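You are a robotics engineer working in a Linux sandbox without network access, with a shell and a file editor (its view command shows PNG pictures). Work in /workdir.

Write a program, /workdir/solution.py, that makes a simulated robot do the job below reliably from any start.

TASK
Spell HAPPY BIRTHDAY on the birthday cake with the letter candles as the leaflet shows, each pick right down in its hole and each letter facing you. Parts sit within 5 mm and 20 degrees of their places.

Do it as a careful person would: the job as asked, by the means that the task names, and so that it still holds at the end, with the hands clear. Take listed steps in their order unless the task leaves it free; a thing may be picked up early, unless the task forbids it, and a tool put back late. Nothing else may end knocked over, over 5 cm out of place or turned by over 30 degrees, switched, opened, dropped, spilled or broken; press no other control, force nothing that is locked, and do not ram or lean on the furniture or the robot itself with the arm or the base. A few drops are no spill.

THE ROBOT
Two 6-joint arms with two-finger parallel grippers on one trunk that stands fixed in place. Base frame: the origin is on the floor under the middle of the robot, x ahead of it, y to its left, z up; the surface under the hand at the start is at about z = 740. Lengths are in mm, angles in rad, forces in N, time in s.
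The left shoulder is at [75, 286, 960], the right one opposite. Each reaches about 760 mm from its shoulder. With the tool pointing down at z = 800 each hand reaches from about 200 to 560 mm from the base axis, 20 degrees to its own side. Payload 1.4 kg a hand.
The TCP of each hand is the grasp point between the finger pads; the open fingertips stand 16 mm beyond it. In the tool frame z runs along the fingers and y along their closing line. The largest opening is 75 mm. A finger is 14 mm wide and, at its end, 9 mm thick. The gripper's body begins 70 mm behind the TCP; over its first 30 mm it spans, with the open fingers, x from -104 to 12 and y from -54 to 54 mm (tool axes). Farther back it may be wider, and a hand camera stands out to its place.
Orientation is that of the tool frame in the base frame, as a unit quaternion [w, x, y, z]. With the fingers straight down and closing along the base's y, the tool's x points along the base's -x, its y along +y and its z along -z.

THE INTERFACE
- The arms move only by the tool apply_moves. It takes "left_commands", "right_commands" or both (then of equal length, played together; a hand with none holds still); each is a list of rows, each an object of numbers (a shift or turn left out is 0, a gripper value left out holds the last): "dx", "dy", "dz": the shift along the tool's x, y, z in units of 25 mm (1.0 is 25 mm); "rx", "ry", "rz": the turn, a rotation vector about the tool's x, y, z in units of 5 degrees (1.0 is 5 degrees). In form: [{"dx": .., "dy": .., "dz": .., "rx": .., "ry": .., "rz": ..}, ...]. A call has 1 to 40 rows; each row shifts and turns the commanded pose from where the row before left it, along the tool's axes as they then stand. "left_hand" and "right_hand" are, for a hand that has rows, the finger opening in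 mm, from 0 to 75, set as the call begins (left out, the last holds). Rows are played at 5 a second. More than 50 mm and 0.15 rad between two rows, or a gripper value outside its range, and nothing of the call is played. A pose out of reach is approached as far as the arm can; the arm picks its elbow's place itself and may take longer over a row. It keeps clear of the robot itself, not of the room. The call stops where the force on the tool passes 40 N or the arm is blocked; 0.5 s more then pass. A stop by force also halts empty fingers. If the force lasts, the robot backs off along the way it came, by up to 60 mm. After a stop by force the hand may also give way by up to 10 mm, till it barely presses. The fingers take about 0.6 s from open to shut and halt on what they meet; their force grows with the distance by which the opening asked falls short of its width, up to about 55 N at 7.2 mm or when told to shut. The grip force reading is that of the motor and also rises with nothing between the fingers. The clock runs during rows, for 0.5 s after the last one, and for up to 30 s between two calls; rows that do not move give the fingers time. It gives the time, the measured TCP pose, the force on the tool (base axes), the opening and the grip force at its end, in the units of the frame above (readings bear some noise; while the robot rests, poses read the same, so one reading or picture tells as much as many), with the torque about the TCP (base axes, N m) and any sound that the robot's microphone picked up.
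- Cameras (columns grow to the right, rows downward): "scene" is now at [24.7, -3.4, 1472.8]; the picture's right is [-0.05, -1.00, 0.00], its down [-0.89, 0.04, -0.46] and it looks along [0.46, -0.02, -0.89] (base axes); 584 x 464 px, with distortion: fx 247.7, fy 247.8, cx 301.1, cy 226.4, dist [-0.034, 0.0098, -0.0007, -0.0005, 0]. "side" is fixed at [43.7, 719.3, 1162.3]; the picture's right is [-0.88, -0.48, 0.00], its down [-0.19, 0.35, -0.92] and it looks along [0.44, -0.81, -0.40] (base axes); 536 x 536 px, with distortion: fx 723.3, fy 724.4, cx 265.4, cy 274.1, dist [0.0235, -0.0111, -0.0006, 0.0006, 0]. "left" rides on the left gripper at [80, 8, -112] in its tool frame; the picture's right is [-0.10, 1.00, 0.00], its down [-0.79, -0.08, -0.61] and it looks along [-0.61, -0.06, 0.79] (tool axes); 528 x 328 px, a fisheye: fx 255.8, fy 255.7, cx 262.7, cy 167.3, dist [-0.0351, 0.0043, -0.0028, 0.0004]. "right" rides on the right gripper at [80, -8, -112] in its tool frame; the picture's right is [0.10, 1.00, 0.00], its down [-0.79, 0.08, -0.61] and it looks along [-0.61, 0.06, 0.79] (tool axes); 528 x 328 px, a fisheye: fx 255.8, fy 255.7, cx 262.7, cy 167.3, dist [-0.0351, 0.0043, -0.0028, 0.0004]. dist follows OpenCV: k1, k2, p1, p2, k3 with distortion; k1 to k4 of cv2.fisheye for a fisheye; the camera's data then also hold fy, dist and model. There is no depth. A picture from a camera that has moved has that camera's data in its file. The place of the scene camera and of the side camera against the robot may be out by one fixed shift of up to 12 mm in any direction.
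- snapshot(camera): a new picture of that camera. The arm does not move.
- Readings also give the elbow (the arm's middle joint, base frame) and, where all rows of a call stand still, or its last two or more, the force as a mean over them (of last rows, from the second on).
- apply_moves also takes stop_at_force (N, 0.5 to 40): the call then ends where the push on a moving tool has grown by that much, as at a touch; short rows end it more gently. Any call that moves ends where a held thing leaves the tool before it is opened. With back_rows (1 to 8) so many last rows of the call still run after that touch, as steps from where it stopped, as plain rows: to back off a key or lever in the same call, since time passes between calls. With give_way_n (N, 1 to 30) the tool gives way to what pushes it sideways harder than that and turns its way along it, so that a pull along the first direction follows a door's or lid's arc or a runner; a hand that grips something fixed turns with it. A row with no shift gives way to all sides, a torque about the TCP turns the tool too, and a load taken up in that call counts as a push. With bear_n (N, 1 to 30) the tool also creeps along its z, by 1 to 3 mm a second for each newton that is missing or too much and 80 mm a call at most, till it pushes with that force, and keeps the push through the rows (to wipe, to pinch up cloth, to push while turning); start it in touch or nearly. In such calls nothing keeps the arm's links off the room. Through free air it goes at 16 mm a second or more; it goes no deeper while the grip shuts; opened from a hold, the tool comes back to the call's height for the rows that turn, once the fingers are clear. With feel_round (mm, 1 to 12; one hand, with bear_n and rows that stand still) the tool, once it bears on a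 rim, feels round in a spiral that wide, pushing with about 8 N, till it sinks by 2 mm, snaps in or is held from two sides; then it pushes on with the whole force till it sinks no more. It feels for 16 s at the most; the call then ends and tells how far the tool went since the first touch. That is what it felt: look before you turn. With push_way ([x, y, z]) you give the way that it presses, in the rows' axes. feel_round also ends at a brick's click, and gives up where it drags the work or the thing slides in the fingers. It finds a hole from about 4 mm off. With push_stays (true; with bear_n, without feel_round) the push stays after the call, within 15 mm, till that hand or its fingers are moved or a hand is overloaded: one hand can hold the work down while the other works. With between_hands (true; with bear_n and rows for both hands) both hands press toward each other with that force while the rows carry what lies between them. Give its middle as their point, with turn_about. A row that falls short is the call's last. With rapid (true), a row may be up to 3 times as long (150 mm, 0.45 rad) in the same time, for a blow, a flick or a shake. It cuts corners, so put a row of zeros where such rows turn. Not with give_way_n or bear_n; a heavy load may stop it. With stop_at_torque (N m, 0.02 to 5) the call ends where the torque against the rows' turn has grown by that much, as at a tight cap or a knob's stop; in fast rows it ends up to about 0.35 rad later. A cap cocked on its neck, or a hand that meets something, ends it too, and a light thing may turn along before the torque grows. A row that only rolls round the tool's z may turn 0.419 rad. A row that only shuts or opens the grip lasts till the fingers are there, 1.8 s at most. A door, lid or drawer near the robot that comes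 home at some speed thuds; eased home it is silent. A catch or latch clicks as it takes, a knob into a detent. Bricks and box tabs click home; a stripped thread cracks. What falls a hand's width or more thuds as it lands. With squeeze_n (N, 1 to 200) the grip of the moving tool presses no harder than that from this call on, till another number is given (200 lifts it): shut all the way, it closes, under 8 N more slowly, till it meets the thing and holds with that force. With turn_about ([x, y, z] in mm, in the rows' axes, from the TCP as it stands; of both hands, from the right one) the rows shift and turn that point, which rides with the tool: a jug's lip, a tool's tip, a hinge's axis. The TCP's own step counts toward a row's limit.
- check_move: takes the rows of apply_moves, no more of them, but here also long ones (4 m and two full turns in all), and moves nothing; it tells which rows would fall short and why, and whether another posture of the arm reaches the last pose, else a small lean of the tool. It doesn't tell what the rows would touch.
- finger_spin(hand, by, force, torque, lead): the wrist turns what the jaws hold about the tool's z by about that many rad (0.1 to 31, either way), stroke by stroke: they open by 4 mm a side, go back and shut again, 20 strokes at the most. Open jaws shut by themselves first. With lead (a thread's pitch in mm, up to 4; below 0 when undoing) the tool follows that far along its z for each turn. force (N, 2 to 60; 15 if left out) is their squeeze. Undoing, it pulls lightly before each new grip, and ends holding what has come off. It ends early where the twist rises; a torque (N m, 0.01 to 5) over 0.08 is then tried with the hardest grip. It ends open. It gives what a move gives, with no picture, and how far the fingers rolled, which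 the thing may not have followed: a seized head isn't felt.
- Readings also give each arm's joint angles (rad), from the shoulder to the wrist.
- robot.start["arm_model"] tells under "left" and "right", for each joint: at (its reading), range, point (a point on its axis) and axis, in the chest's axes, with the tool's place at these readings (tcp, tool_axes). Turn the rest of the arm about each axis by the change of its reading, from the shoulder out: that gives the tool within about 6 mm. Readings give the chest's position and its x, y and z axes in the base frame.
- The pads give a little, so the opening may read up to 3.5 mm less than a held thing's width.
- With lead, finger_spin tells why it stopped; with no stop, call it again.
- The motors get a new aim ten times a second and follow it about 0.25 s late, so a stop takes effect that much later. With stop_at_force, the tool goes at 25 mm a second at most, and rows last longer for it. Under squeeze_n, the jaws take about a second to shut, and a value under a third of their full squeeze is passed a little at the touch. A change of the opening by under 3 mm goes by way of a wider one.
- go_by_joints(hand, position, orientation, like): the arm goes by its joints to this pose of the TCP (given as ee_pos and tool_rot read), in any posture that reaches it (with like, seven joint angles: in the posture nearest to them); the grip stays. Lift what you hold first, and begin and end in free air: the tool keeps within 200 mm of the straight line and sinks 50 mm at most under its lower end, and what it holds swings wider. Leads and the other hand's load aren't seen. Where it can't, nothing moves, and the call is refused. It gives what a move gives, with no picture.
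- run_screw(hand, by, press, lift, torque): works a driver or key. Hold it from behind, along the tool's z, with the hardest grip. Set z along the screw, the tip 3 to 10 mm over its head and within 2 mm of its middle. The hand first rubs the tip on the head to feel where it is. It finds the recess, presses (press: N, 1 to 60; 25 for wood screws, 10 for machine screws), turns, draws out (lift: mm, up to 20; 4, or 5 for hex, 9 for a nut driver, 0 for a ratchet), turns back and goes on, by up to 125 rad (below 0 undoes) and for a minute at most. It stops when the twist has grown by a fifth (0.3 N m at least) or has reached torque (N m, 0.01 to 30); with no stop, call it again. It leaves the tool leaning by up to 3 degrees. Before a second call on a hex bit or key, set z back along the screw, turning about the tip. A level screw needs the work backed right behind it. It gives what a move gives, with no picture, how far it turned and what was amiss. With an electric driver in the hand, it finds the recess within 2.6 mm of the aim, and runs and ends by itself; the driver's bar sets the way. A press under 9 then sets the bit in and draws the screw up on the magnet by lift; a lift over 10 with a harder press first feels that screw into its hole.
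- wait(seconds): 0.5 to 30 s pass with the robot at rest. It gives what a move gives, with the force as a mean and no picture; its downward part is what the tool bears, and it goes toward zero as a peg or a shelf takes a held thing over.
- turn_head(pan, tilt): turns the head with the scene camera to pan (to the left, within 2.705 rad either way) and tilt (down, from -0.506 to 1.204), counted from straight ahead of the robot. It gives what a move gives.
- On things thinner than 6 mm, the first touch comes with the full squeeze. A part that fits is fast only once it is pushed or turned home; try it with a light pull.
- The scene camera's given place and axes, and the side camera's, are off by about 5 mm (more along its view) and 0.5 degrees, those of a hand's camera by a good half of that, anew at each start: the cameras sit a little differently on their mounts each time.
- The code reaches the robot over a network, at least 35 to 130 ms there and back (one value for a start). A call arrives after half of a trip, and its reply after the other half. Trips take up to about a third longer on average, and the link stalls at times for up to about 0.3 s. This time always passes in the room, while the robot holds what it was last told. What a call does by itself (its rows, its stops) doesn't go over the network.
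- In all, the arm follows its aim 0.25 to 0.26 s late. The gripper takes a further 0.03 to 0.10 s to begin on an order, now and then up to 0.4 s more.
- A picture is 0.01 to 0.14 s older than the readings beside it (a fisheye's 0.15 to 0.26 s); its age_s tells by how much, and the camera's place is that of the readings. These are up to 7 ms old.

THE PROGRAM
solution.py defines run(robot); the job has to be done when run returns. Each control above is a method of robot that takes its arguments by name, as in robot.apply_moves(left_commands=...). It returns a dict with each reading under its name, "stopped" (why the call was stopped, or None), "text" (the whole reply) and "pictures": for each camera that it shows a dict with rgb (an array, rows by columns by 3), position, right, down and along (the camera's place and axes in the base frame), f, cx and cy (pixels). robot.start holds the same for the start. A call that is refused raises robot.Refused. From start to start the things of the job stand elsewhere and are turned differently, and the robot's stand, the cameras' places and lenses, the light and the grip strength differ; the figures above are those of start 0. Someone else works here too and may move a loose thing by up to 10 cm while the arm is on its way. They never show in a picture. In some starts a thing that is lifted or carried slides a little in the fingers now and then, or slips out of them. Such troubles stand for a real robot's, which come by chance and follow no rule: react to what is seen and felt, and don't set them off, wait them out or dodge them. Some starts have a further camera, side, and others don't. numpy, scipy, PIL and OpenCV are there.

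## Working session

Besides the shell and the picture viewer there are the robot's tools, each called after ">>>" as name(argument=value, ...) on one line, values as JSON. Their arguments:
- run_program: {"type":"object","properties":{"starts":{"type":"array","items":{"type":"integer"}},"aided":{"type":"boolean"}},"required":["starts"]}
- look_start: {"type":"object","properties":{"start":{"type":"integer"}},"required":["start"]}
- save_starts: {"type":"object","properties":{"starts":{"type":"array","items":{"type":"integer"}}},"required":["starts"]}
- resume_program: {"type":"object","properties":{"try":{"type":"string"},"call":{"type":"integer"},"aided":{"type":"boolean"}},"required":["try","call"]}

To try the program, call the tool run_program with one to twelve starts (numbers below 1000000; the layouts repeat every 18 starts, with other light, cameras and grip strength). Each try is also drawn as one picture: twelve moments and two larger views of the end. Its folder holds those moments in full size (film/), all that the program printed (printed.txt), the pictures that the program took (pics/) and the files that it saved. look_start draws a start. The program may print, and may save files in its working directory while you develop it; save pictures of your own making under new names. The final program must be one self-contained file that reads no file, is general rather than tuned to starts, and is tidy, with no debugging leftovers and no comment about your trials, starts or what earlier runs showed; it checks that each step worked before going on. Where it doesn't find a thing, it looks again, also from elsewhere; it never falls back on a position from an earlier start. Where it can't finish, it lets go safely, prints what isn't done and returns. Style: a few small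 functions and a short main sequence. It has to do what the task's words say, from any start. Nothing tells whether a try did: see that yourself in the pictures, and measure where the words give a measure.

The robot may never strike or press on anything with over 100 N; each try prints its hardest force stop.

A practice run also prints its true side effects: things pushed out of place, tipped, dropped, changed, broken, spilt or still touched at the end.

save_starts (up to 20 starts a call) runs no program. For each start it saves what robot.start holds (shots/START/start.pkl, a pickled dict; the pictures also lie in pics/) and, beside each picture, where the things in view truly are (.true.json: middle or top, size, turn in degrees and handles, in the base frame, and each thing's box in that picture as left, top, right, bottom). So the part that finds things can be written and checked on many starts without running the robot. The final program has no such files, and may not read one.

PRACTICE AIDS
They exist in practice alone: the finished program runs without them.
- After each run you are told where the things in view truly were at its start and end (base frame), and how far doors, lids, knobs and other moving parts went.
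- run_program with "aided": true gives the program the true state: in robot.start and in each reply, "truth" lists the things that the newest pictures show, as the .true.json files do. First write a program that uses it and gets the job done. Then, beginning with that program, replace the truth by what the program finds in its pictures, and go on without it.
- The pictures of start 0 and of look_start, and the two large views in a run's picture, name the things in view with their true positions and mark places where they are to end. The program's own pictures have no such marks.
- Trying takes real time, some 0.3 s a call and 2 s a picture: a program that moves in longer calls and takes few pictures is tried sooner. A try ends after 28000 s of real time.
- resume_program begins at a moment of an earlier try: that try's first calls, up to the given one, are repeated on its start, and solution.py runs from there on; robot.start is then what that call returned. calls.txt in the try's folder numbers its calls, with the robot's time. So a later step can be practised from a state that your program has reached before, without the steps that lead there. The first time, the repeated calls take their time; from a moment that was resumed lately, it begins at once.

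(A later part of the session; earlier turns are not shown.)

View /workdir/v/a.png

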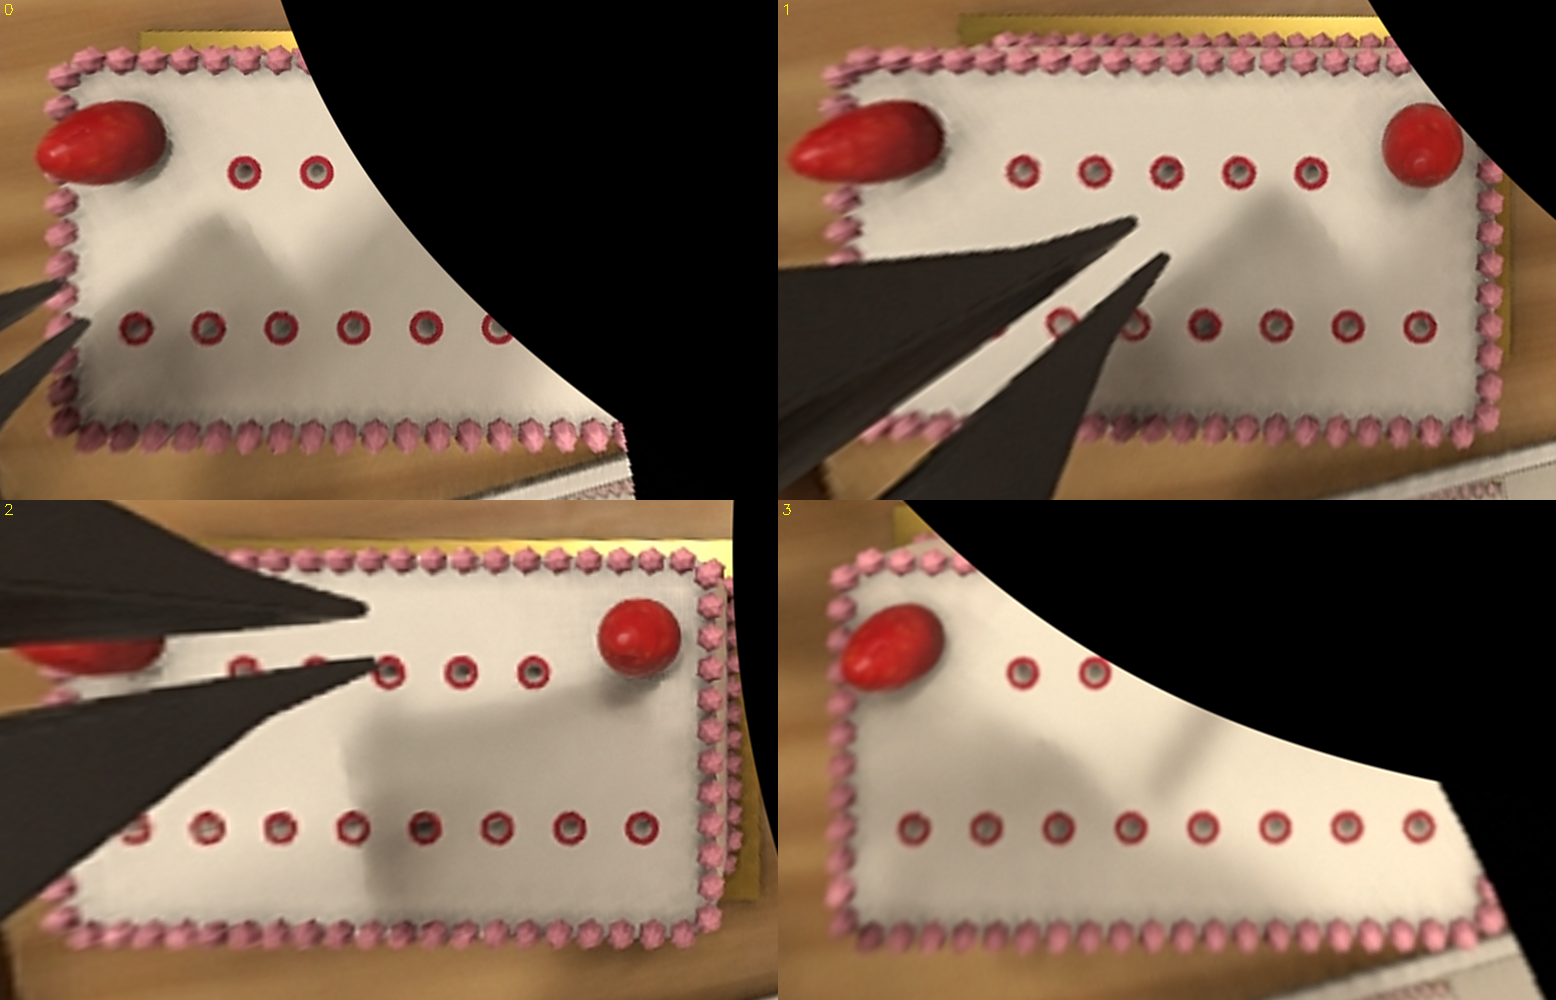

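```bash
cd /workdir
mkdir -p src; cat > src/a_core.py <<'EOF'
import cv2
import numpy as np
from scipy import ndimage
from scipy.optimize import least_squares
from scipy.spatial.transform import Rotation

JOINTS = [0, 1, 3, 4, 5, 6]


# ---------------------------------------------------------------- poses (4 x 4 matrices, mm)

def pose(position=(0, 0, 0), rotation=np.eye(3)):
    matrix = np.eye(4)
    matrix[:3, :3], matrix[:3, 3] = rotation, position
    return matrix


def turn(axis, degrees):
    return cv2.Rodrigues(np.radians(degrees) * np.eye(3)["xyz".index(axis)])[0]


def rotvec(rotation):
    return Rotation.from_matrix(rotation[:3, :3]).as_rotvec()


def carry(frame, points):
    return np.asarray(points, float) @ frame[:3, :3].T + frame[:3, 3]


def inv(frame):
    return pose(-frame[:3, 3] @ frame[:3, :3], frame[:3, :3].T)


def shifted(frame, shift):
    return pose(frame[:3, 3] + shift, frame[:3, :3])


def heading(frame):
    return np.degrees(np.arctan2(frame[1, 0], frame[0, 0]))


def wrap(degrees):
    return (degrees + 180) % 360 - 180


def attitude(yaw, lean=0.0, roll=0.0):
    """Fingers down, the hand camera looking toward yaw, the hand leaning back toward its camera."""
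    return turn("z", yaw) @ turn("x", roll) @ turn("y", -lean) @ np.diag([-1.0, 1.0, -1.0])


def blend(first, last, share):
    swing = cv2.Rodrigues(rotvec(inv(first) @ last) * share)[0]
    return pose(first[:3, 3] + share * (last[:3, 3] - first[:3, 3]), first[:3, :3] @ swing)


def eased(count):
    share = np.arange(1, count + 1) / count
    return (share + (1 - np.cos(np.pi * share)) / 2) / 2


# ---------------------------------------------------------------- arms

class Trouble(Exception):
    """A step didn't work."""


class Arm:
    def __init__(self, robot, hand):
        self.robot, self.hand, self.side = robot, hand, 1 if hand == "left" else -1
        model, chest = robot.start["arm_model"][hand], np.array(robot.start["chest position"])
        self.zero, self.limits, self.pivots, self.axes = (
            np.array(model[key])[JOINTS] for key in ("at", "range", "point", "axis"))
        self.pivots = self.pivots + chest
        self.tool = pose(chest + model["tcp"], Rotation.from_matrix(np.transpose(model["tool_axes"])).as_matrix())
        self.note(robot.start)
        self.aim = self.read

    def note(self, reply):
        w, x, y, z = reply[self.hand + "_tool_rot"]
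        self.read = pose(reply[self.hand + "_ee_pos"], Rotation.from_quat([x, y, z, w]).as_matrix())
        self.joints = np.array(reply[self.hand + "_joint angles"])[JOINTS]
        self.force = np.array(reply[self.hand + "_wrist_force"])
        self.width = reply[self.hand + "_width"]

    def forward(self, joints):
        """The tool's pose and its Jacobian at these joint angles."""
        frame, axes, pivots = np.eye(4), [], []
        for axis, pivot, angle in zip(self.axes, self.pivots, joints - self.zero):
            axes.append(frame[:3, :3] @ axis)
            pivots.append(carry(frame, pivot))
            swing = cv2.Rodrigues(axis * angle)[0]
            frame = frame @ pose(pivot - swing @ pivot, swing)
        frame = frame @ self.tool
        return frame, np.vstack([np.cross(axes, frame[:3, 3] - pivots).T, np.transpose(axes)])

    def solve(self, goal, margin=0.02):
        """Joint angles for a tool pose, or None if it is out of reach."""
        low, high = self.limits[:, 0] + margin, self.limits[:, 1] - margin
        low[2] = max(low[2], 0.2 + margin)
        toward = goal[:2, 3] - self.pivots[0, :2]
        bearing = np.arctan2(toward[1], toward[0])
        roll = np.radians(wrap(heading(goal) + 180 - np.degrees(bearing)))
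        joints = np.clip([-self.side * bearing, 0.6, 1.4, 1.0, 1.57, self.side * roll], low, high)
        weight = np.array([1, 1, 1, 200, 200, 200.0])
        for _ in range(25):
            frame, jacobian = self.forward(joints)
            error = np.r_[goal[:3, 3] - frame[:3, 3], rotvec(goal @ inv(frame))] * weight
            if np.linalg.norm(error) < 0.2:
                return joints
            jacobian = jacobian * weight[:, None]
            step = np.linalg.solve(jacobian.T @ jacobian + 25 * np.eye(6), jacobian.T @ error)
            joints = np.clip(joints + step * min(1, 0.4 / np.abs(step).max()), low, high)
        return None

    def sweep(self, goal, share):
        """Poses on the way to the goal with all joints turning evenly."""
        first, last = self.solve(self.aim, -0.03), self.solve(goal, 0.0)
        if last is None:
            raise Trouble(f"the {self.hand} hand can't reach {goal[:3, 3].round()}")
        first = self.joints if first is None else first
        return [self.forward(first + s * (last - first))[0] for s in share[:-1]] + [goal]

    def rows(self, path):
        rows = []
        for goal in path:
            step, self.aim = inv(self.aim) @ goal, goal
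            values = np.r_[step[:3, 3] / 25, np.degrees(rotvec(step)) / 5]
            rows.append(dict(zip(("dx", "dy", "dz", "rx", "ry", "rz"), values.tolist())))
        return rows


def play(paths, **options):
    """Lead the arms along their lists of poses. Tells whether they were led to the end."""
    for first in range(0, max(map(len, paths.values())), 40):
        rows = {arm.hand + "_commands": arm.rows(path[first:first + 40]) for arm, path in paths.items()}
        reply = next(iter(paths)).robot.apply_moves(**rows, **options)
        halted = bool(reply["stopped"]) or "out of reach" in reply["text"]
        for arm in paths:
            arm.note(reply)
            trace_move(arm, reply)  #DEV
            if halted:
                arm.aim = arm.read
        if halted:
            return False
    return True


def move(goals, step=30.0, rest=1, straight=False, **options):
    """Move one arm or both, by at most about step mm a row, and let them come to rest."""
    count = 1
    while True:
        share = eased(count)
        paths = {arm: [blend(arm.aim, goal, s) for s in share] if straight else arm.sweep(goal, share)
                 for arm, goal in goals.items()}
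        steps = [inv(a) @ b for arm, path in paths.items() for a, b in zip([arm.aim] + path, path)]
        excess = max(max(np.linalg.norm(s[:3, 3]) / step, np.linalg.norm(rotvec(s)) / 0.14) for s in steps)
        if excess <= 1:
            return play({arm: path + path[-1:] * rest for arm, path in paths.items()}, **options)
        count = int(np.ceil(count * excess))


# ---------------------------------------------------------------- cameras

class View:
    """A picture and the pose of its camera."""

    def __init__(self, picture):
        self.rgb, self.fisheye = np.asarray(picture["rgb"]), picture["model"] == "fisheye"
        self.focal = np.array([picture["f"], picture["fy"]])
        self.centre = np.array([picture["cx"], picture["cy"]])
        self.dist = np.array(picture["dist"], float)
        axes = np.transpose([picture["right"], picture["down"], picture["along"]])
        self.camera = pose(picture["position"], Rotation.from_matrix(axes).as_matrix())
        self.log = np.log(self.rgb.astype(np.float32) + 10)

    def pixels(self, points, camera):
        """Where points show, given the camera's pose in their frame."""
        x, y, z = np.moveaxis(carry(inv(camera), points), -1, 0)
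        k = self.dist
        if self.fisheye:
            radius = np.hypot(x, y) + 1e-9
            angle = np.arctan2(radius, z)
            scale = angle * np.polyval([*k[::-1], 1], np.minimum(angle, 1.3) ** 2) / radius
            return np.stack([x * scale, y * scale], -1) * self.focal + self.centre
        x, y = x / np.maximum(z, 1), y / np.maximum(z, 1)
        r2 = np.minimum(x * x + y * y, 4)
        scale = np.polyval([k[4], k[1], k[0], 1], r2)
        return np.stack([x * scale + 2 * k[2] * x * y + k[3] * (r2 + 2 * x * x),
                         y * scale + 2 * k[3] * x * y + k[2] * (r2 + 2 * y * y)], -1) * self.focal + self.centre

    def rays(self, pixels, camera):
        undistort = cv2.fisheye.undistortPoints if self.fisheye else cv2.undistortPoints
        flat = ((np.reshape(pixels, (-1, 1, 2)) - self.centre) / self.focal).astype(float)
        rays = np.c_[undistort(flat, np.eye(3), self.dist).reshape(-1, 2), np.ones(len(flat))]
        return rays / np.linalg.norm(rays, axis=1, keepdims=True) @ camera[:3, :3].T

    def on_level(self, pixels, camera, z):
        rays = self.rays(pixels, camera)
        return camera[:3, 3] + rays * (z - camera[2, 3]) / rays[:, 2:]

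    def sample(self, image, points, camera):
        """The image's values at a grid of points; 0 outside the picture."""
        return cv2.remap(image, self.pixels(points, camera).astype(np.float32), None, cv2.INTER_LINEAR)


def grid(half_x, half_y, step, z=0.0):
    x, y = np.meshgrid(np.arange(-half_x, half_x + step / 2, step), np.arange(-half_y, half_y + step / 2, step))
    return np.stack([x, y, np.full_like(x, z, float)], -1)


def snap(robot, camera):
    reply = robot.snapshot(camera=camera)
    trace_snap(camera, reply)  #DEV
    return View(reply["pictures"][camera])

EOF
cat > src/dev.py <<'EOF'

# ---------------------------------------------------------------- development only
import pickle as _pickle, time as _time
np.set_printoptions(precision=1, suppress=True, linewidth=200)
LOG = []
STATE = {"verbose": True, "arms": {}, "truth": None, "tag": "", "t": 0}
def trace_move(arm, reply):
    STATE["arms"][arm.hand] = dict(read=arm.read, aim=arm.aim, joints=arm.joints, width=arm.width, force=arm.force)
    STATE["t"] = reply["t"]
    extra = [l for l in reply['text'].split('\n') if not l.startswith(('t:', 'left_', 'right_', 'chest', 'head', 'left joints allow', 'right joints allow', 'stops so far'))]
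    LOG.append(("move", arm.hand, reply["t"], dict(STATE["arms"][arm.hand]), extra))
    if STATE["verbose"] or extra:
        print("   ", arm.hand[0], reply["t"], arm.read[:3, 3], "err", arm.read[:3, 3] - arm.aim[:3, 3], np.degrees(rotvec(arm.read @ inv(arm.aim))), "F", arm.force, "w", arm.width, reply[arm.hand + "_grip_force"], extra or "")
def trace_snap(camera, reply):
    STATE["truth"] = reply.get("truth")
    p = dict(reply["pictures"][camera]); p["png"] = cv2.imencode(".png", np.asarray(p.pop("rgb")))[1]
    LOG.append(("snap", camera, p, {h: dict(a) for h, a in STATE["arms"].items()}, reply.get("truth"), STATE["tag"], STATE["t"], dict(STATE.get("info", {}))))
def tag(text, **info):
    STATE["tag"] = text; STATE["info"] = info
def true_thing(name):
    t = [t for t in STATE["truth"] if name in t["name"]][0]
    return pose([*t["centre"][:2], t["foot_top_z"][1]], turn("z", t["yaw"]))
def save_log(robot):
    _pickle.dump(({k: v for k, v in robot.start.items() if k != "pictures"}, LOG), open("log.pkl", "wb"))
EOF
cat > src/exp2.py <<'EOF'
def run(robot):
    try: main(robot)
    finally: save_log(robot)
def park(arm): return pose([230, arm.side*480, 980], attitude(0))
def main(robot):
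    rng=np.random.default_rng(1)
    arms=[Arm(robot,h) for h in ('left','right')]
    move({a:park(a) for a in arms})
    tag('scene'); snap(robot,'scene')
    for arm in arms:
        cake=true_thing('cake'); block=true_thing('pale' if arm.side>0 else 'dark')
        n=0
        while n<22:
            ps=-arm.side*(rng.uniform(-30,110) if n<12 else 90+rng.uniform(-5,5))
            p=np.r_[cake[:2,3]+rng.uniform(-1,1,2)*[50,90],rng.uniform(868,910)]
            g=pose(p,attitude(ps,rng.uniform(0,30)))
            if arm.solve(g,0.05) is None: continue
            move({arm:g},rest=2,**{arm.hand+'_hand':8 if n%2 else 30}); tag('cake'); snap(robot,arm.hand); n+=1
            cake=true_thing('cake')
        for (x,y,z,lean) in [(0,-15,110,10),(-52,20,80,20),(0,-50,70,20),(52,20,65,20),(52,-50,65,20)]:
            for off in (0,15,30,45):
                g=pose(carry(block,[x*arm.side,y,z]),attitude(heading(block)+90-arm.side*(90-off),lean))
                if arm.solve(g,0.05) is not None:
                    move({arm:g},rest=2,**{arm.hand+'_hand':30}); tag('block'); snap(robot,arm.hand); break
        move({arm:park(arm)})
        tag('scene'); snap(robot,'scene')
EOF
cat src/a_core.py src/dev.py src/exp2.py > solution.py
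```

```text
(no output)
```

>>> run_program(starts=[0,7,13,16], aided=true)

```text
start 0: the program ran to its end; ended at 147 s after 114 calls; force stops 0; side effects: none; picture: runs/006_start0/film.png
truly, at the start (base frame, mm): birthday cake middle [384.0, -18.0, 785.0], turned -19.0 degrees; red letter candle middle [383.0, -320.0, 779.0], turned -80.0 degrees; yellow letter candle middle [360.0, 226.0, 779.0], turned -83.0 degrees; blue letter candle middle [424.0, 287.0, 779.0], turned -83.0 degrees; blue letter candle middle [447.0, -280.0, 779.0], turned -80.0 degrees; green letter candle middle [354.0, 278.0, 779.0], turned -83.0 degrees; orange letter candle middle [431.0, 235.0, 779.0], turned -83.0 degrees; purple letter candle middle [401.0, -421.0, 779.0], turned -80.0 degrees; teal letter candle middle [348.0, 330.0, 779.0], turned -83.0 degrees; pink letter candle middle [465.0, -383.0, 779.0], turned -80.0 degrees; red letter candle middle [417.0, 338.0, 779.0], turned -83.0 degrees; brown letter candle middle [374.0, -267.0, 779.0], turned -80.0 degrees; yellow letter candle middle [456.0, -332.0, 779.0], turned -80.0 degrees; green letter candle middle [392.0, -370.0, 779.0], turned -80.0 degrees; dark candle block middle [437.0, -336.0, 755.0], turned -80.0 degrees; pale candle block middle [404.0, 284.0, 755.0], turned -83.0 degrees
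truly, at the end (base frame, mm): birthday cake middle [384.0, -18.0, 785.0], turned -19.0 degrees; red letter candle middle [383.0, -320.0, 779.0], turned -80.0 degrees; yellow letter candle middle [360.0, 226.0, 779.0], turned -83.0 degrees; blue letter candle middle [424.0, 287.0, 779.0], turned -83.0 degrees; blue letter candle middle [447.0, -280.0, 779.0], turned -80.0 degrees; green letter candle middle [354.0, 278.0, 779.0], turned -83.0 degrees; orange letter candle middle [431.0, 235.0, 779.0], turned -83.0 degrees; purple letter candle middle [401.0, -421.0, 779.0], turned -80.0 degrees; teal letter candle middle [348.0, 330.0, 779.0], turned -83.0 degrees; pink letter candle middle [465.0, -383.0, 779.0], turned -80.0 degrees; red letter candle middle [417.0, 338.0, 779.0], turned -83.0 degrees; brown letter candle middle [374.0, -267.0, 779.0], turned -80.0 degrees; yellow letter candle middle [456.0, -332.0, 779.0], turned -80.0 degrees; green letter candle middle [392.0, -370.0, 779.0], turned -80.0 degrees; dark candle block middle [437.0, -336.0, 755.0], turned -80.0 degrees; pale candle block middle [404.0, 284.0, 755.0], turned -83.0 degrees
  r 91.4 [374.8 -54.2 901.8] err [ 0.6  0.7 -1.8] [-0.6  0.2  0. ] F [1.7 1.5 0.2] w 7.1 0.1 
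    r 93.9 [353.4 -38.2 875.3] err [ 0.6 -0.8 -2.4] [-0.5  0.1  0.1] F [ 1.5  1.9 -0.5] w 30.4 0.1 
    r 96.7 [431.5   4.1 897.1] err [ 0.  -0.4 -0. ] [ 0.3 -0.3  0.1] F [-5.7 -4.3 -1.9] w 8.4 0.1 
    r 98.7 [374.2  61.5 872.4] err [ 0.6  0.1 -4.1] [-0.1  0.2  0. ] F [2.3 3.4 0.2] w 30.3 0.0 
    r 102.0 [370.4   7.5 885. ] err [0.4 0.  1. ] [ 0.  -0.6 -0.3] F [-0.7  0.2  0.4] w 8.8 0.0 
    r 104.4 [335.4 -19.6 906.4] err [-0.3 -0.4 -2.4] [-0.1  0.2  0.1] F [0.8 2.1 0.5] w 29.7 0.0 
    r 106.8 [377.9 -70.6 907.8] err [-0.4 -0.3  1.8] [ 0.2 -0.5  0. ] F [-1.6 -0.9  0. ] w 7.8 0.0 
    r 110.2 [432.3 -59.7 902.4] err [-1.6  1.1 -1.3] [-0.2  0.2  0.3] F [1.3 0.9 0.9] w 29.6 0.2 
    r 113.8 [397.5 -45.5 901.3] err [ 0.5 -2.8  1.3] [-0.2 -0.4 -0.4] F [-1.3 -1.2  0. ] w 7.1 0.1 
    r 115.3 [372.7 -24.9 871.1] err [ 1.5 -2.8 -2.3] [-0.5  0.2 -0.4] F [0.9 1.8 0.1] w 30.1 0.0 
    r 117.1 [372.1  33.6 891.5] err [-0.7 -0.9 -1.9] [-0.3 -0.  -0. ] F [ 0.4  0.8 -0.8] w 8.3 0.1 
    r 119.0 [392.  -59.2 901.4] err [-2.2 -3.   0.5] [0.4 0.3 0.1] F [-1.7 -0.1  0.1] w 30.2 0.0 
    r 120.6 [431.3 -12.1 900.2] err [ 1.  -1.3 -0.3] [-0.1 -0.2  0.1] F [-1.4 -1.2 -0.8] w 8.8 0.1 
    r 122.8 [337.  -77.3 894.4] err [-0.4 -2.9 -1.9] [-0.4  0.2 -0.5] F [2.5 1.2 0.2] w 30.1 0.1 
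    r 124.7 [428.1 -80.3 890.9] err [-1.1 -0.1  1.5] [ 0.5 -0.1  0.2] F [-2.6 -2.  -0.3] w 7.6 0.0 
    r 126.4 [361.6 -84.7 868.5] err [-0.  -0.8 -1.4] [-0.3 -0.  -0.1] F [2.7 0.5 0. ] w 29.6 0.1 
    r 128.4 [386.6 -27.4 906.6] err [-1.1 -0.6 -1.6] [-0.5  0.1  0. ] F [-0.8 -0.1 -1.3] w 7.4 0.0 
    r 130.4 [369.5 -91.6 894.1] err [-0.5 -0.4  0.9] [ 0.4  0.  -0.2] F [-1.5 -0.6 -0.3] w 30.4 0.0 
    r 131.9 [363.3 -91.6 897.9] err [ 0.5 -1.2 -1.2] [-0.5  0.  -0.1] F [-0.3 -0.6  0.1] w 8.7 0.1 
    r 135.5 [ 420.9 -337.8  881.2] err [-1.3  0.8  1.2] [ 0.1 -0.2  0. ] F [-1.4  0.   0.5] w 29.6 0.1 
    r 137.2 [ 463.1 -386.   850.7] err [-2.6 -2.3  0.7] [-0.2 -0.1 -0.1] F [-7.3  2.7  0. ] w 29.6 0.1 
    r 139.2 [ 386.8 -348.1  837.6] err [-1.  -3.4 -2.4] [-0.2  0.3  0. ] F [ 0.4 -1.1  0.4] w 29.6 0.1 
    r 141.2 [ 446.3 -284.5  836.4] err [-1.4 -3.2  1.4] [-0.1 -0.2  0. ] F [-1.9 -0.2 -0.2] w 29.6 0.1 
    r 142.9 [ 378.  -294.8  834.4] err [-0.7 -1.3 -0.6] [-0.1  0.4 -0. ] F [ 2.4 -0.1 -0.3] w 29.6 0.1 
    r 147.3 [ 230.7 -479.3  978. ] err [ 0.7  0.7 -2. ] [ 0.2 -0.1  0.2] F [ 0.  -0.8 -1.4] w 29.6 0.0

start 7: the program ran to its end; ended at 140 s after 114 calls; force stops 0; side effects: none; picture: runs/006_start7/film.png
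truly, at the start (base frame, mm): birthday cake middle [389.0, -79.0, 785.0], turned -26.0 degrees; red letter candle middle [458.0, -360.0, 779.0], turned -94.0 degrees; yellow letter candle middle [386.0, 163.0, 779.0], turned -69.0 degrees; blue letter candle middle [434.0, 236.0, 779.0], turned -69.0 degrees; blue letter candle middle [530.0, -338.0, 779.0], turned -94.0 degrees; green letter candle middle [368.0, 211.0, 779.0], turned -69.0 degrees; orange letter candle middle [453.0, 188.0, 779.0], turned -69.0 degrees; purple letter candle middle [450.0, -463.0, 779.0], turned -94.0 degrees; teal letter candle middle [350.0, 260.0, 779.0], turned -69.0 degrees; pink letter candle middle [522.0, -442.0, 779.0], turned -94.0 degrees; red letter candle middle [415.0, 285.0, 779.0], turned -69.0 degrees; brown letter candle middle [462.0, -307.0, 779.0], turned -94.0 degrees; yellow letter candle middle [526.0, -390.0, 779.0], turned -94.0 degrees; green letter candle middle [454.0, -411.0, 779.0], turned -94.0 degrees; dark candle block middle [506.0, -389.0, 755.0], turned -94.0 degrees; pale candle block middle [416.0, 228.0, 755.0], turned -69.0 degrees
truly, at the end (base frame, mm): birthday cake middle [389.0, -79.0, 785.0], turned -26.0 degrees; red letter candle middle [458.0, -360.0, 779.0], turned -94.0 degrees; yellow letter candle middle [386.0, 163.0, 779.0], turned -69.0 degrees; blue letter candle middle [434.0, 236.0, 779.0], turned -69.0 degrees; blue letter candle middle [530.0, -338.0, 779.0], turned -94.0 degrees; green letter candle middle [368.0, 211.0, 779.0], turned -69.0 degrees; orange letter candle middle [453.0, 188.0, 779.0], turned -69.0 degrees; purple letter candle middle [450.0, -463.0, 779.0], turned -94.0 degrees; teal letter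 candle middle [350.0, 260.0, 779.0], turned -69.0 degrees; pink letter candle middle [522.0, -442.0, 779.0], turned -94.0 degrees; red letter candle middle [415.0, 285.0, 779.0], turned -69.0 degrees; brown letter candle middle [462.0, -307.0, 779.0], turned -94.0 degrees; yellow letter candle middle [526.0, -390.0, 779.0], turned -94.0 degrees; green letter candle middle [454.0, -411.0, 779.0], turned -94.0 degrees; dark candle block middle [506.0, -389.0, 755.0], turned -94.0 degrees; pale candle block middle [416.0, 228.0, 755.0], turned -69.0 degrees
84.7 [378.6  -0.7 875.3] err [ 0.  -1.1 -1.2] [-0.2  0.5  0.1] F [2.7 2.9 0.2] w 7.5 0.0 
    r 88.0 [374.7 -53.3 884.9] err [-0.3  0.2  0.9] [-0.  -0.4  0. ] F [-0.8 -0.6  0. ] w 30.3 0.0 
    r 90.4 [339.3 -79.6 907.7] err [-1.4  0.6 -1.1] [-0.   0.4  0.3] F [ 1.   0.1 -0.4] w 9.0 0.1 
    r 92.7 [ 384.1 -130.4  906.8] err [0.8 0.9 0.8] [-0.  -0.1 -0. ] F [-1.3 -0.6  0.1] w 30.0 0.1 
    r 96.0 [ 438.4 -121.5  901.1] err [-0.5  0.3 -2.6] [-0.4  0.2  0.5] F [2.4 1.2 0. ] w 7.9 0.1 
    r 99.5 [ 402.4 -104.2  900.6] err [ 0.4 -0.5  0.6] [ 0.2 -0.1 -0.2] F [ 0.8 -0.2  0.2] w 30.0 0.2 
    r 102.4 [375.9 -83.2 871.4] err [-0.3 -0.1 -2. ] [-0.1  0.2  0.4] F [ 1.2  0.6 -0.5] w 8.0 0.2 
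    r 104.3 [378.  -28.6 891.8] err [ 0.2 -2.1 -1.6] [-0.3  0.  -0.4] F [1.7 1.3 0.9] w 29.8 0.1 
    r 106.4 [ 398.1 -117.2  903.4] err [-1.1  0.   2.5] [ 0.2 -0.  -0.1] F [-2.5 -1.4  0.8] w 8.1 0.0 
    r 107.9 [436.  -73.2 904.1] err [ 0.7 -1.4  3.6] [-0.3 -0.2 -0.2] F [-2.4 -1.3 -0.2] w 29.7 0.1 
    r 110.0 [ 342.4 -134.2  895.5] err [ 0.   1.2 -0.8] [-0.4  0.4 -0.1] F [0.6 1.1 0.8] w 7.8 0.1 
    r 111.8 [ 434.8 -139.5  892.2] err [0.6 1.7 2.8] [ 0.1 -0.2  0.2] F [0.  0.5 0. ] w 29.7 0.1 
    r 113.5 [ 366.9 -145.1  870.3] err [ 0.3 -0.2  0.4] [-0.3  0.3 -0.1] F [ 1.2 -0.1 -0.3] w 7.5 0.0 
    r 115.4 [391.7 -86.4 907.4] err [-1.   1.4 -0.8] [-0.5  0.   0.3] F [1.7 0.5 0. ] w 29.4 0.1 
    r 117.5 [406.2 -17.  908.5] err [ 0.  -0.1  1.1] [ 0.3 -0.2  0.1] F [-1.7 -1.1 -0.7] w 8.9 0.0 
    r 120.0 [ 375.3 -152.4  892. ] err [ 0.3 -0.2 -1.2] [-0.5  0.3  0. ] F [1.4 1.  0.7] w 30.1 0.1 
    r 121.5 [ 368.5 -150.8  898.7] err [ 0.7  0.6 -0.4] [-0.4 -0.   0.1] F [0.9 0.8 0.8] w 7.6 0.1 
    r 123.2 [343.2 -91.8 897.2] err [ 0.8 -0.1  0.4] [ 0.1 -0.1  0.3] F [-0.6 -1.8 -1.5] w 29.9 0.2 
    r 124.9 [ 341.1 -153.6  877.4] err [0.1 0.7 0.3] [-0.4 -0.  -0. ] F [1.1 1.3 0.2] w 8.2 0.1 
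    r 128.6 [ 491.7 -385.4  882.2] err [0.7 2.6 2.2] [-0.1 -0.1  0.1] F [-5.6  1.6 -1.2] w 29.8 0.0 
    r 130.3 [ 524.9 -440.1  852.1] err [2.6 2.2 2.1] [-0.2 -0.2  0.1] F [-9.   2.7 -0.9] w 29.8 0.2 
    r 132.2 [ 458.  -386.6  839.1] err [ 1.9 -1.1 -0.9] [-0.1  0.2  0.1] F [ 2.6 -0.7 -0.2] w 29.8 0.1 
    r 134.1 [ 531.1 -339.9  838.1] err [ 1.5 -1.4  3.1] [-0.2 -0.5  0.1] F [-2.5 -0.5 -1.3] w 29.8 0.1 
    r 135.8 [ 459.8 -333.1  835.5] err [0.1 0.5 0.5] [-0.2  0.2 -0.1] F [2.2 0.  0.8] w 29.8 0.1 
    r 139.7 [ 232.6 -479.4  980. ] err [2.6 0.6 0. ] [ 0.1 -0.1  0.3] F [ 1.4 -1.3  1.7] w 29.8 0.1

start 13: the program ran to its end; ended at 145 s after 114 calls; force stops 0; side effects: none; picture: runs/006_start13/film.png
truly, at the start (base frame, mm): birthday cake middle [346.0, 74.0, 785.0], turned 161.0 degrees; red letter candle middle [365.0, -310.0, 779.0], turned -53.0 degrees; yellow letter candle middle [240.0, 349.0, 779.0], turned -107.0 degrees; blue letter candle middle [323.0, 378.0, 779.0], turned -107.0 degrees; blue letter candle middle [405.0, -246.0, 779.0], turned -53.0 degrees; green letter candle middle [255.0, 399.0, 779.0], turned -107.0 degrees; orange letter candle middle [308.0, 328.0, 779.0], turned -107.0 degrees; purple letter candle middle [427.0, -392.0, 779.0], turned -53.0 degrees; teal letter candle middle [271.0, 448.0, 779.0], turned -107.0 degrees; pink letter candle middle [468.0, -329.0, 779.0], turned -53.0 degrees; red letter candle middle [338.0, 427.0, 779.0], turned -107.0 degrees; brown letter candle middle [334.0, -267.0, 779.0], turned -53.0 degrees; yellow letter candle middle [436.0, -288.0, 779.0], turned -53.0 degrees; green letter candle middle [396.0, -351.0, 779.0], turned -53.0 degrees; dark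 candle block middle [421.0, -300.0, 755.0], turned -53.0 degrees; pale candle block middle [304.0, 383.0, 755.0], turned -107.0 degrees
truly, at the end (base frame, mm): birthday cake middle [346.0, 74.0, 785.0], turned 161.0 degrees; red letter candle middle [365.0, -310.0, 779.0], turned -53.0 degrees; yellow letter candle middle [240.0, 349.0, 779.0], turned -107.0 degrees; blue letter candle middle [323.0, 378.0, 779.0], turned -107.0 degrees; blue letter candle middle [405.0, -246.0, 779.0], turned -53.0 degrees; green letter candle middle [255.0, 399.0, 779.0], turned -107.0 degrees; orange letter candle middle [308.0, 328.0, 779.0], turned -107.0 degrees; purple letter candle middle [427.0, -392.0, 779.0], turned -53.0 degrees; teal letter candle middle [271.0, 448.0, 779.0], turned -107.0 degrees; pink letter candle middle [468.0, -329.0, 779.0], turned -53.0 degrees; red letter candle middle [338.0, 427.0, 779.0], turned -107.0 degrees; brown letter candle middle [334.0, -267.0, 779.0], turned -53.0 degrees; yellow letter candle middle [436.0, -288.0, 779.0], turned -53.0 degrees; green letter candle middle [396.0, -351.0, 779.0], turned -53.0 degrees; pale candle block middle [304.0, 383.0, 755.0], turned -107.0 degrees; dark candle block middle [421.0, -300.0, 755.0], turned -53.0 degrees
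   r 85.2 [343.9  23.3 874.1] err [-0.9  1.   0.5] [0.2 0.1 0.2] F [-3.3 -3.6 -0.4] w 7.3 0.0 
    r 90.3 [336.7  37.3 903.7] err [0.5 0.2 0.1] [-0.  -0.3 -0.1] F [ 0.3 -0.6  0.2] w 30.2 0.0 
    r 92.8 [314.1  53.8 875.8] err [-0.7 -0.8 -1.9] [-0.4 -0.   0.1] F [ 0.9  0.9 -0.5] w 8.7 0.1 
    r 95.5 [392.2  97.3 899.4] err [-1.3  0.8  2.3] [ 0.3 -0.3  0.6] F [-0.2 -0.7  0.5] w 29.8 0.1 
    r 97.4 [334.8 152.3 873.4] err [-0.8 -1.1 -3.1] [-0.2  0.3  0.4] F [1.9 2.9 0.3] w 6.9 0.1 
    r 100.6 [330.6  99.  883.8] err [-1.4 -0.5 -0.2] [-0.2 -0.2 -0.3] F [-0.5  0.9  1.2] w 30.2 0.1 
    r 102.9 [297.4  73.6 906.1] err [-0.3  0.8 -2.7] [-0.   0.4  0.1] F [ 1.4  2.2 -0.2] w 8.3 0.1 
    r 105.1 [340.5  22.4 908.2] err [0.2 0.7 2.2] [ 0.3 -0.3 -0.1] F [-0.3 -0.3  0.4] w 30.5 0.0 
    r 108.4 [394.7  31.9 900.9] err [-1.2  0.7 -2.8] [-0.3  0.4  0.1] F [0.4 1.5 0.1] w 8.7 0.0 
    r 112.3 [360.6  48.4 900.4] err [ 1.6 -0.9  0.4] [-0.1 -0.3 -0.5] F [-0.7 -2.4 -0.3] w 29.3 0.1 
    r 113.8 [333.9  69.8 871.1] err [ 0.7 -0.1 -2.3] [-0.4  0.1 -0.1] F [1.1 3.1 0.2] w 7.6 0.1 
    r 115.4 [332.7 126.3 889.9] err [-2.1 -0.2 -3.5] [-0.4  0.2  0.2] F [-3.9 -5.  -1.5] w 30.4 0.1 
    r 117.3 [354.9  35.2 901.8] err [-1.3 -0.6  0.9] [-0.1  0.2 -0.1] F [-0.1  0.   0. ] w 8.7 0.0 
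    r 119.0 [392.4  81.3 901.5] err [0.1 0.1 1. ] [-0.3 -0.3  0.4] F [-1.  -0.8  0.2] w 29.8 0.0 
    r 121.2 [300.5  17.2 893.9] err [ 1.1 -0.4 -2.4] [-0.4  0.3 -0.2] F [ 1.   1.8 -0.1] w 7.9 0.0 
    r 123.1 [389.8  12.4 891.1] err [-1.4  0.6  1.7] [ 0.2 -0.   0.1] F [-1.8 -2.2 -1.2] w 30.0 0.0 
    r 124.8 [324.8   9.3 868.3] err [ 1.2  1.2 -1.6] [-0.2  0.2  0.2] F [ 3.   3.  -1.6] w 7.4 0.1 
    r 126.6 [349.3  65.7 906.1] err [-0.4  0.5 -2.1] [-0.3  0.1  0.2] F [ 0.5  0.8 -0.5] w 30.5 0.0 
    r 128.6 [333.5   0.  894.7] err [ 1.5 -0.8  1.5] [ 0.3 -0.1 -0.1] F [0.4 0.2 0.8] w 9.2 0.0 
    r 132.7 [ 409.  -307.7  879.7] err [-0.   1.3 -0.3] [-0.2  0.2  0. ] F [-1.9 -0.8  0. ] w 30.0 0.1 
    r 134.4 [ 466.7 -329.5  851. ] err [-1.6 -0.   1. ] [-0.3 -0.1 -0. ] F [-2.1  0.7  0.1] w 30.0 0.0 
    r 136.2 [ 382.4 -330.2  839.2] err [ 1.3 -0.1 -0.8] [-0.2  0.4 -0.2] F [ 2.1 -0.5 -0.6] w 30.0 0.0 
    r 138.2 [ 405.  -247.3  835.5] err [-0.7 -0.9  0.5] [ 0.  -0.3 -0.2] F [-0.8  0.1  0. ] w 30.0 0.0 
    r 139.8 [ 348.  -287.5  833.4] err [-1.8  1.1 -1.6] [ 0.2  0.2 -0.3] F [ 1.4  0.2 -0.4] w 30.0 0.0 
    r 144.5 [ 228.9 -479.2  978.9] err [-1.1  0.8 -1.1] [0.3 0.2 0.2] F [ 1.  -0.3 -1.3] w 30.0 0.0

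start 16: the program ran to its end; ended at 150 s after 114 calls; force stops 0; side effects: none; picture: runs/006_start16/film.png
truly, at the start (base frame, mm): birthday cake middle [398.0, -52.0, 785.0], turned -83.0 degrees; red letter candle middle [371.0, -319.0, 779.0], turned -94.0 degrees; yellow letter candle middle [342.0, 255.0, 779.0], turned -88.0 degrees; blue letter candle middle [410.0, 309.0, 779.0], turned -88.0 degrees; blue letter candle middle [443.0, -296.0, 779.0], turned -94.0 degrees; green letter candle middle [340.0, 307.0, 779.0], turned -88.0 degrees; orange letter candle middle [413.0, 257.0, 779.0], turned -88.0 degrees; purple letter candle middle [364.0, -422.0, 779.0], turned -94.0 degrees; teal letter candle middle [339.0, 359.0, 779.0], turned -88.0 degrees; pink letter candle middle [436.0, -400.0, 779.0], turned -94.0 degrees; red letter candle middle [408.0, 361.0, 779.0], turned -88.0 degrees; brown letter candle middle [375.0, -266.0, 779.0], turned -94.0 degrees; yellow letter candle middle [439.0, -348.0, 779.0], turned -94.0 degrees; green letter candle middle [367.0, -370.0, 779.0], turned -94.0 degrees; dark candle block middle [420.0, -348.0, 755.0], turned -94.0 degrees; pale candle block middle [391.0, 308.0, 755.0], turned -88.0 degrees
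truly, at the end (base frame, mm): birthday cake middle [398.0, -52.0, 785.0], turned -83.0 degrees; red letter candle middle [371.0, -319.0, 779.0], turned -94.0 degrees; yellow letter candle middle [342.0, 255.0, 779.0], turned -88.0 degrees; blue letter candle middle [410.0, 309.0, 779.0], turned -88.0 degrees; blue letter candle middle [443.0, -296.0, 779.0], turned -94.0 degrees; green letter candle middle [340.0, 307.0, 779.0], turned -88.0 degrees; orange letter candle middle [413.0, 257.0, 779.0], turned -88.0 degrees; purple letter candle middle [364.0, -422.0, 779.0], turned -94.0 degrees; teal letter candle middle [339.0, 359.0, 779.0], turned -88.0 degrees; pink letter candle middle [436.0, -400.0, 779.0], turned -94.0 degrees; red letter candle middle [408.0, 361.0, 779.0], turned -88.0 degrees; brown letter candle middle [375.0, -266.0, 779.0], turned -94.0 degrees; yellow letter candle middle [439.0, -348.0, 779.0], turned -94.0 degrees; green letter candle middle [367.0, -370.0, 779.0], turned -94.0 degrees; dark candle block middle [420.0, -348.0, 755.0], turned -94.0 degrees; pale candle block middle [391.0, 308.0, 755.0], turned -88.0 degrees
] err [-0.1 -0.8 -1.2] [-0.4  0.2  0.2] F [1.9 0.1 0.1] w 8.4 0.0 
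    r 93.8 [444.7 -29.6 897.5] err [-0.8 -0.1  0.4] [ 0.2 -0.2  0.3] F [-2.3 -1.9  0.3] w 30.4 0.0 
    r 95.8 [387.1  26.3 872.8] err [-0.5 -1.1 -3.7] [-0.3  0.3  0.3] F [ 1.4  1.4 -0.4] w 8.6 0.0 
    r 99.3 [382.9 -26.2 884.4] err [-1.1  0.3  0.4] [ 0.1 -0.   0. ] F [-2.3 -0.9 -0.6] w 29.5 0.2 
    r 101.7 [348.6 -52.8 906. ] err [-1.1  0.4 -2.8] [-0.1  0.3  0.5] F [ 0.9  1.4 -0.2] w 7.5 0.0 
    r 104.1 [ 391.5 -103.4  906.4] err [-0.8  0.9  0.4] [ 0.3 -0.1 -0. ] F [-1.9 -0.7 -0.4] w 30.6 0.1 
    r 107.6 [445.5 -94.5 900.9] err [-2.4  0.3 -2.8] [-0.2  0.4  0.4] F [-0.3 -0.1  0.2] w 8.5 0.0 
    r 111.2 [410.6 -77.6 901.8] err [-0.4 -0.9  1.8] [ 0.2 -0.2 -0.1] F [-2.3 -0.8 -0.7] w 29.9 0.0 
    r 114.2 [383.7 -56.8 871.7] err [-1.5 -0.7 -1.7] [-0.1  0.4  0.3] F [ 1.1  0.3 -0.4] w 7.0 0.0 
    r 117.5 [386.2  -0.4 890. ] err [-0.6 -0.9 -3.4] [-0.3  0.4 -0.4] F [ 0.4  0.7 -0.5] w 29.9 0.1 
    r 119.5 [407.3 -89.6 902.1] err [-0.9  0.6  1.2] [ 0.2  0.2 -0.1] F [-1.2 -0.8 -0.8] w 8.1 0.1 
    r 121.1 [445.1 -44.3 900.8] err [0.8 0.5 0.3] [-0.1 -0.4  0.3] F [-2.2 -1.7 -0.5] w 30.0 0.1 
    r 123.2 [ 351.4 -108.9  894.2] err [ 0.  -0.5 -2.1] [-0.2  0.1  0.1] F [1.1 0.8 0.5] w 8.3 0.0 
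    r 125.2 [ 442.5 -113.1  889. ] err [-0.7  1.1 -0.4] [ 0.4 -0.2  0.1] F [-2.8 -1.3 -0.3] w 30.3 0.2 
    r 127.1 [ 376.1 -116.6  868.8] err [ 0.5  1.3 -1.1] [-0.2  0.2 -0.5] F [ 2.3  0.5 -0.3] w 8.3 0.0 
    r 129.1 [398.8 -59.6 904.7] err [-2.9  1.2 -3.5] [-0.4  0.4  0.4] F [-0.3  1.4 -1.2] w 30.7 0.0 
    r 131.1 [ 381.9 -125.3  892.5] err [-2.1 -0.1 -0.7] [ 0.2  0.2 -0.1] F [1.9 0.4 1. ] w 8.3 0.0 
    r 132.7 [ 375.6 -124.4  897.2] err [-1.2  0.  -1.9] [-0.2  0.1  0.1] F [1.  1.4 0.8] w 29.8 0.1 
    r 134.5 [348.  -63.7 896.9] err [-3.4  1.   0.1] [ 0.4 -0.1  0.5] F [-1.6 -2.   0.1] w 7.4 0.0 
    r 138.3 [ 404.3 -346.8  877.1] err [-0.7  0.2 -2.9] [-0.3  0.5 -0.2] F [ 0.9  0.6 -0.8] w 30.5 0.1 
    r 140.1 [ 434.6 -400.7  850.5] err [-1.7  0.6  0.5] [-0.2 -0.2 -0.1] F [-1.1  1.7 -0.3] w 30.5 0.1 
    r 142.2 [ 367.2 -345.4  837.4] err [-2.9 -0.9 -2.6] [-0.   0.5 -0. ] F [ 1.  -0.6 -0.7] w 30.5 0.1 
    r 144.2 [ 442.8 -300.5  833.9] err [-0.8 -3.  -1.1] [-0.1 -0.4 -0. ] F [-1.7  0.1  0.6] w 30.5 0.0 
    r 146.0 [ 372.5 -294.6  834.1] err [-1.2 -2.  -0.9] [-0.1  0.4  0.1] F [ 1.2 -0.9 -0.1] w 30.5 0.0 
    r 150.1 [ 229.9 -479.   977.4] err [-0.1  1.  -2.6] [0.2 0.1 0.1] F [ 0.2  1.7 -2.9] w 30.5 0.0
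```

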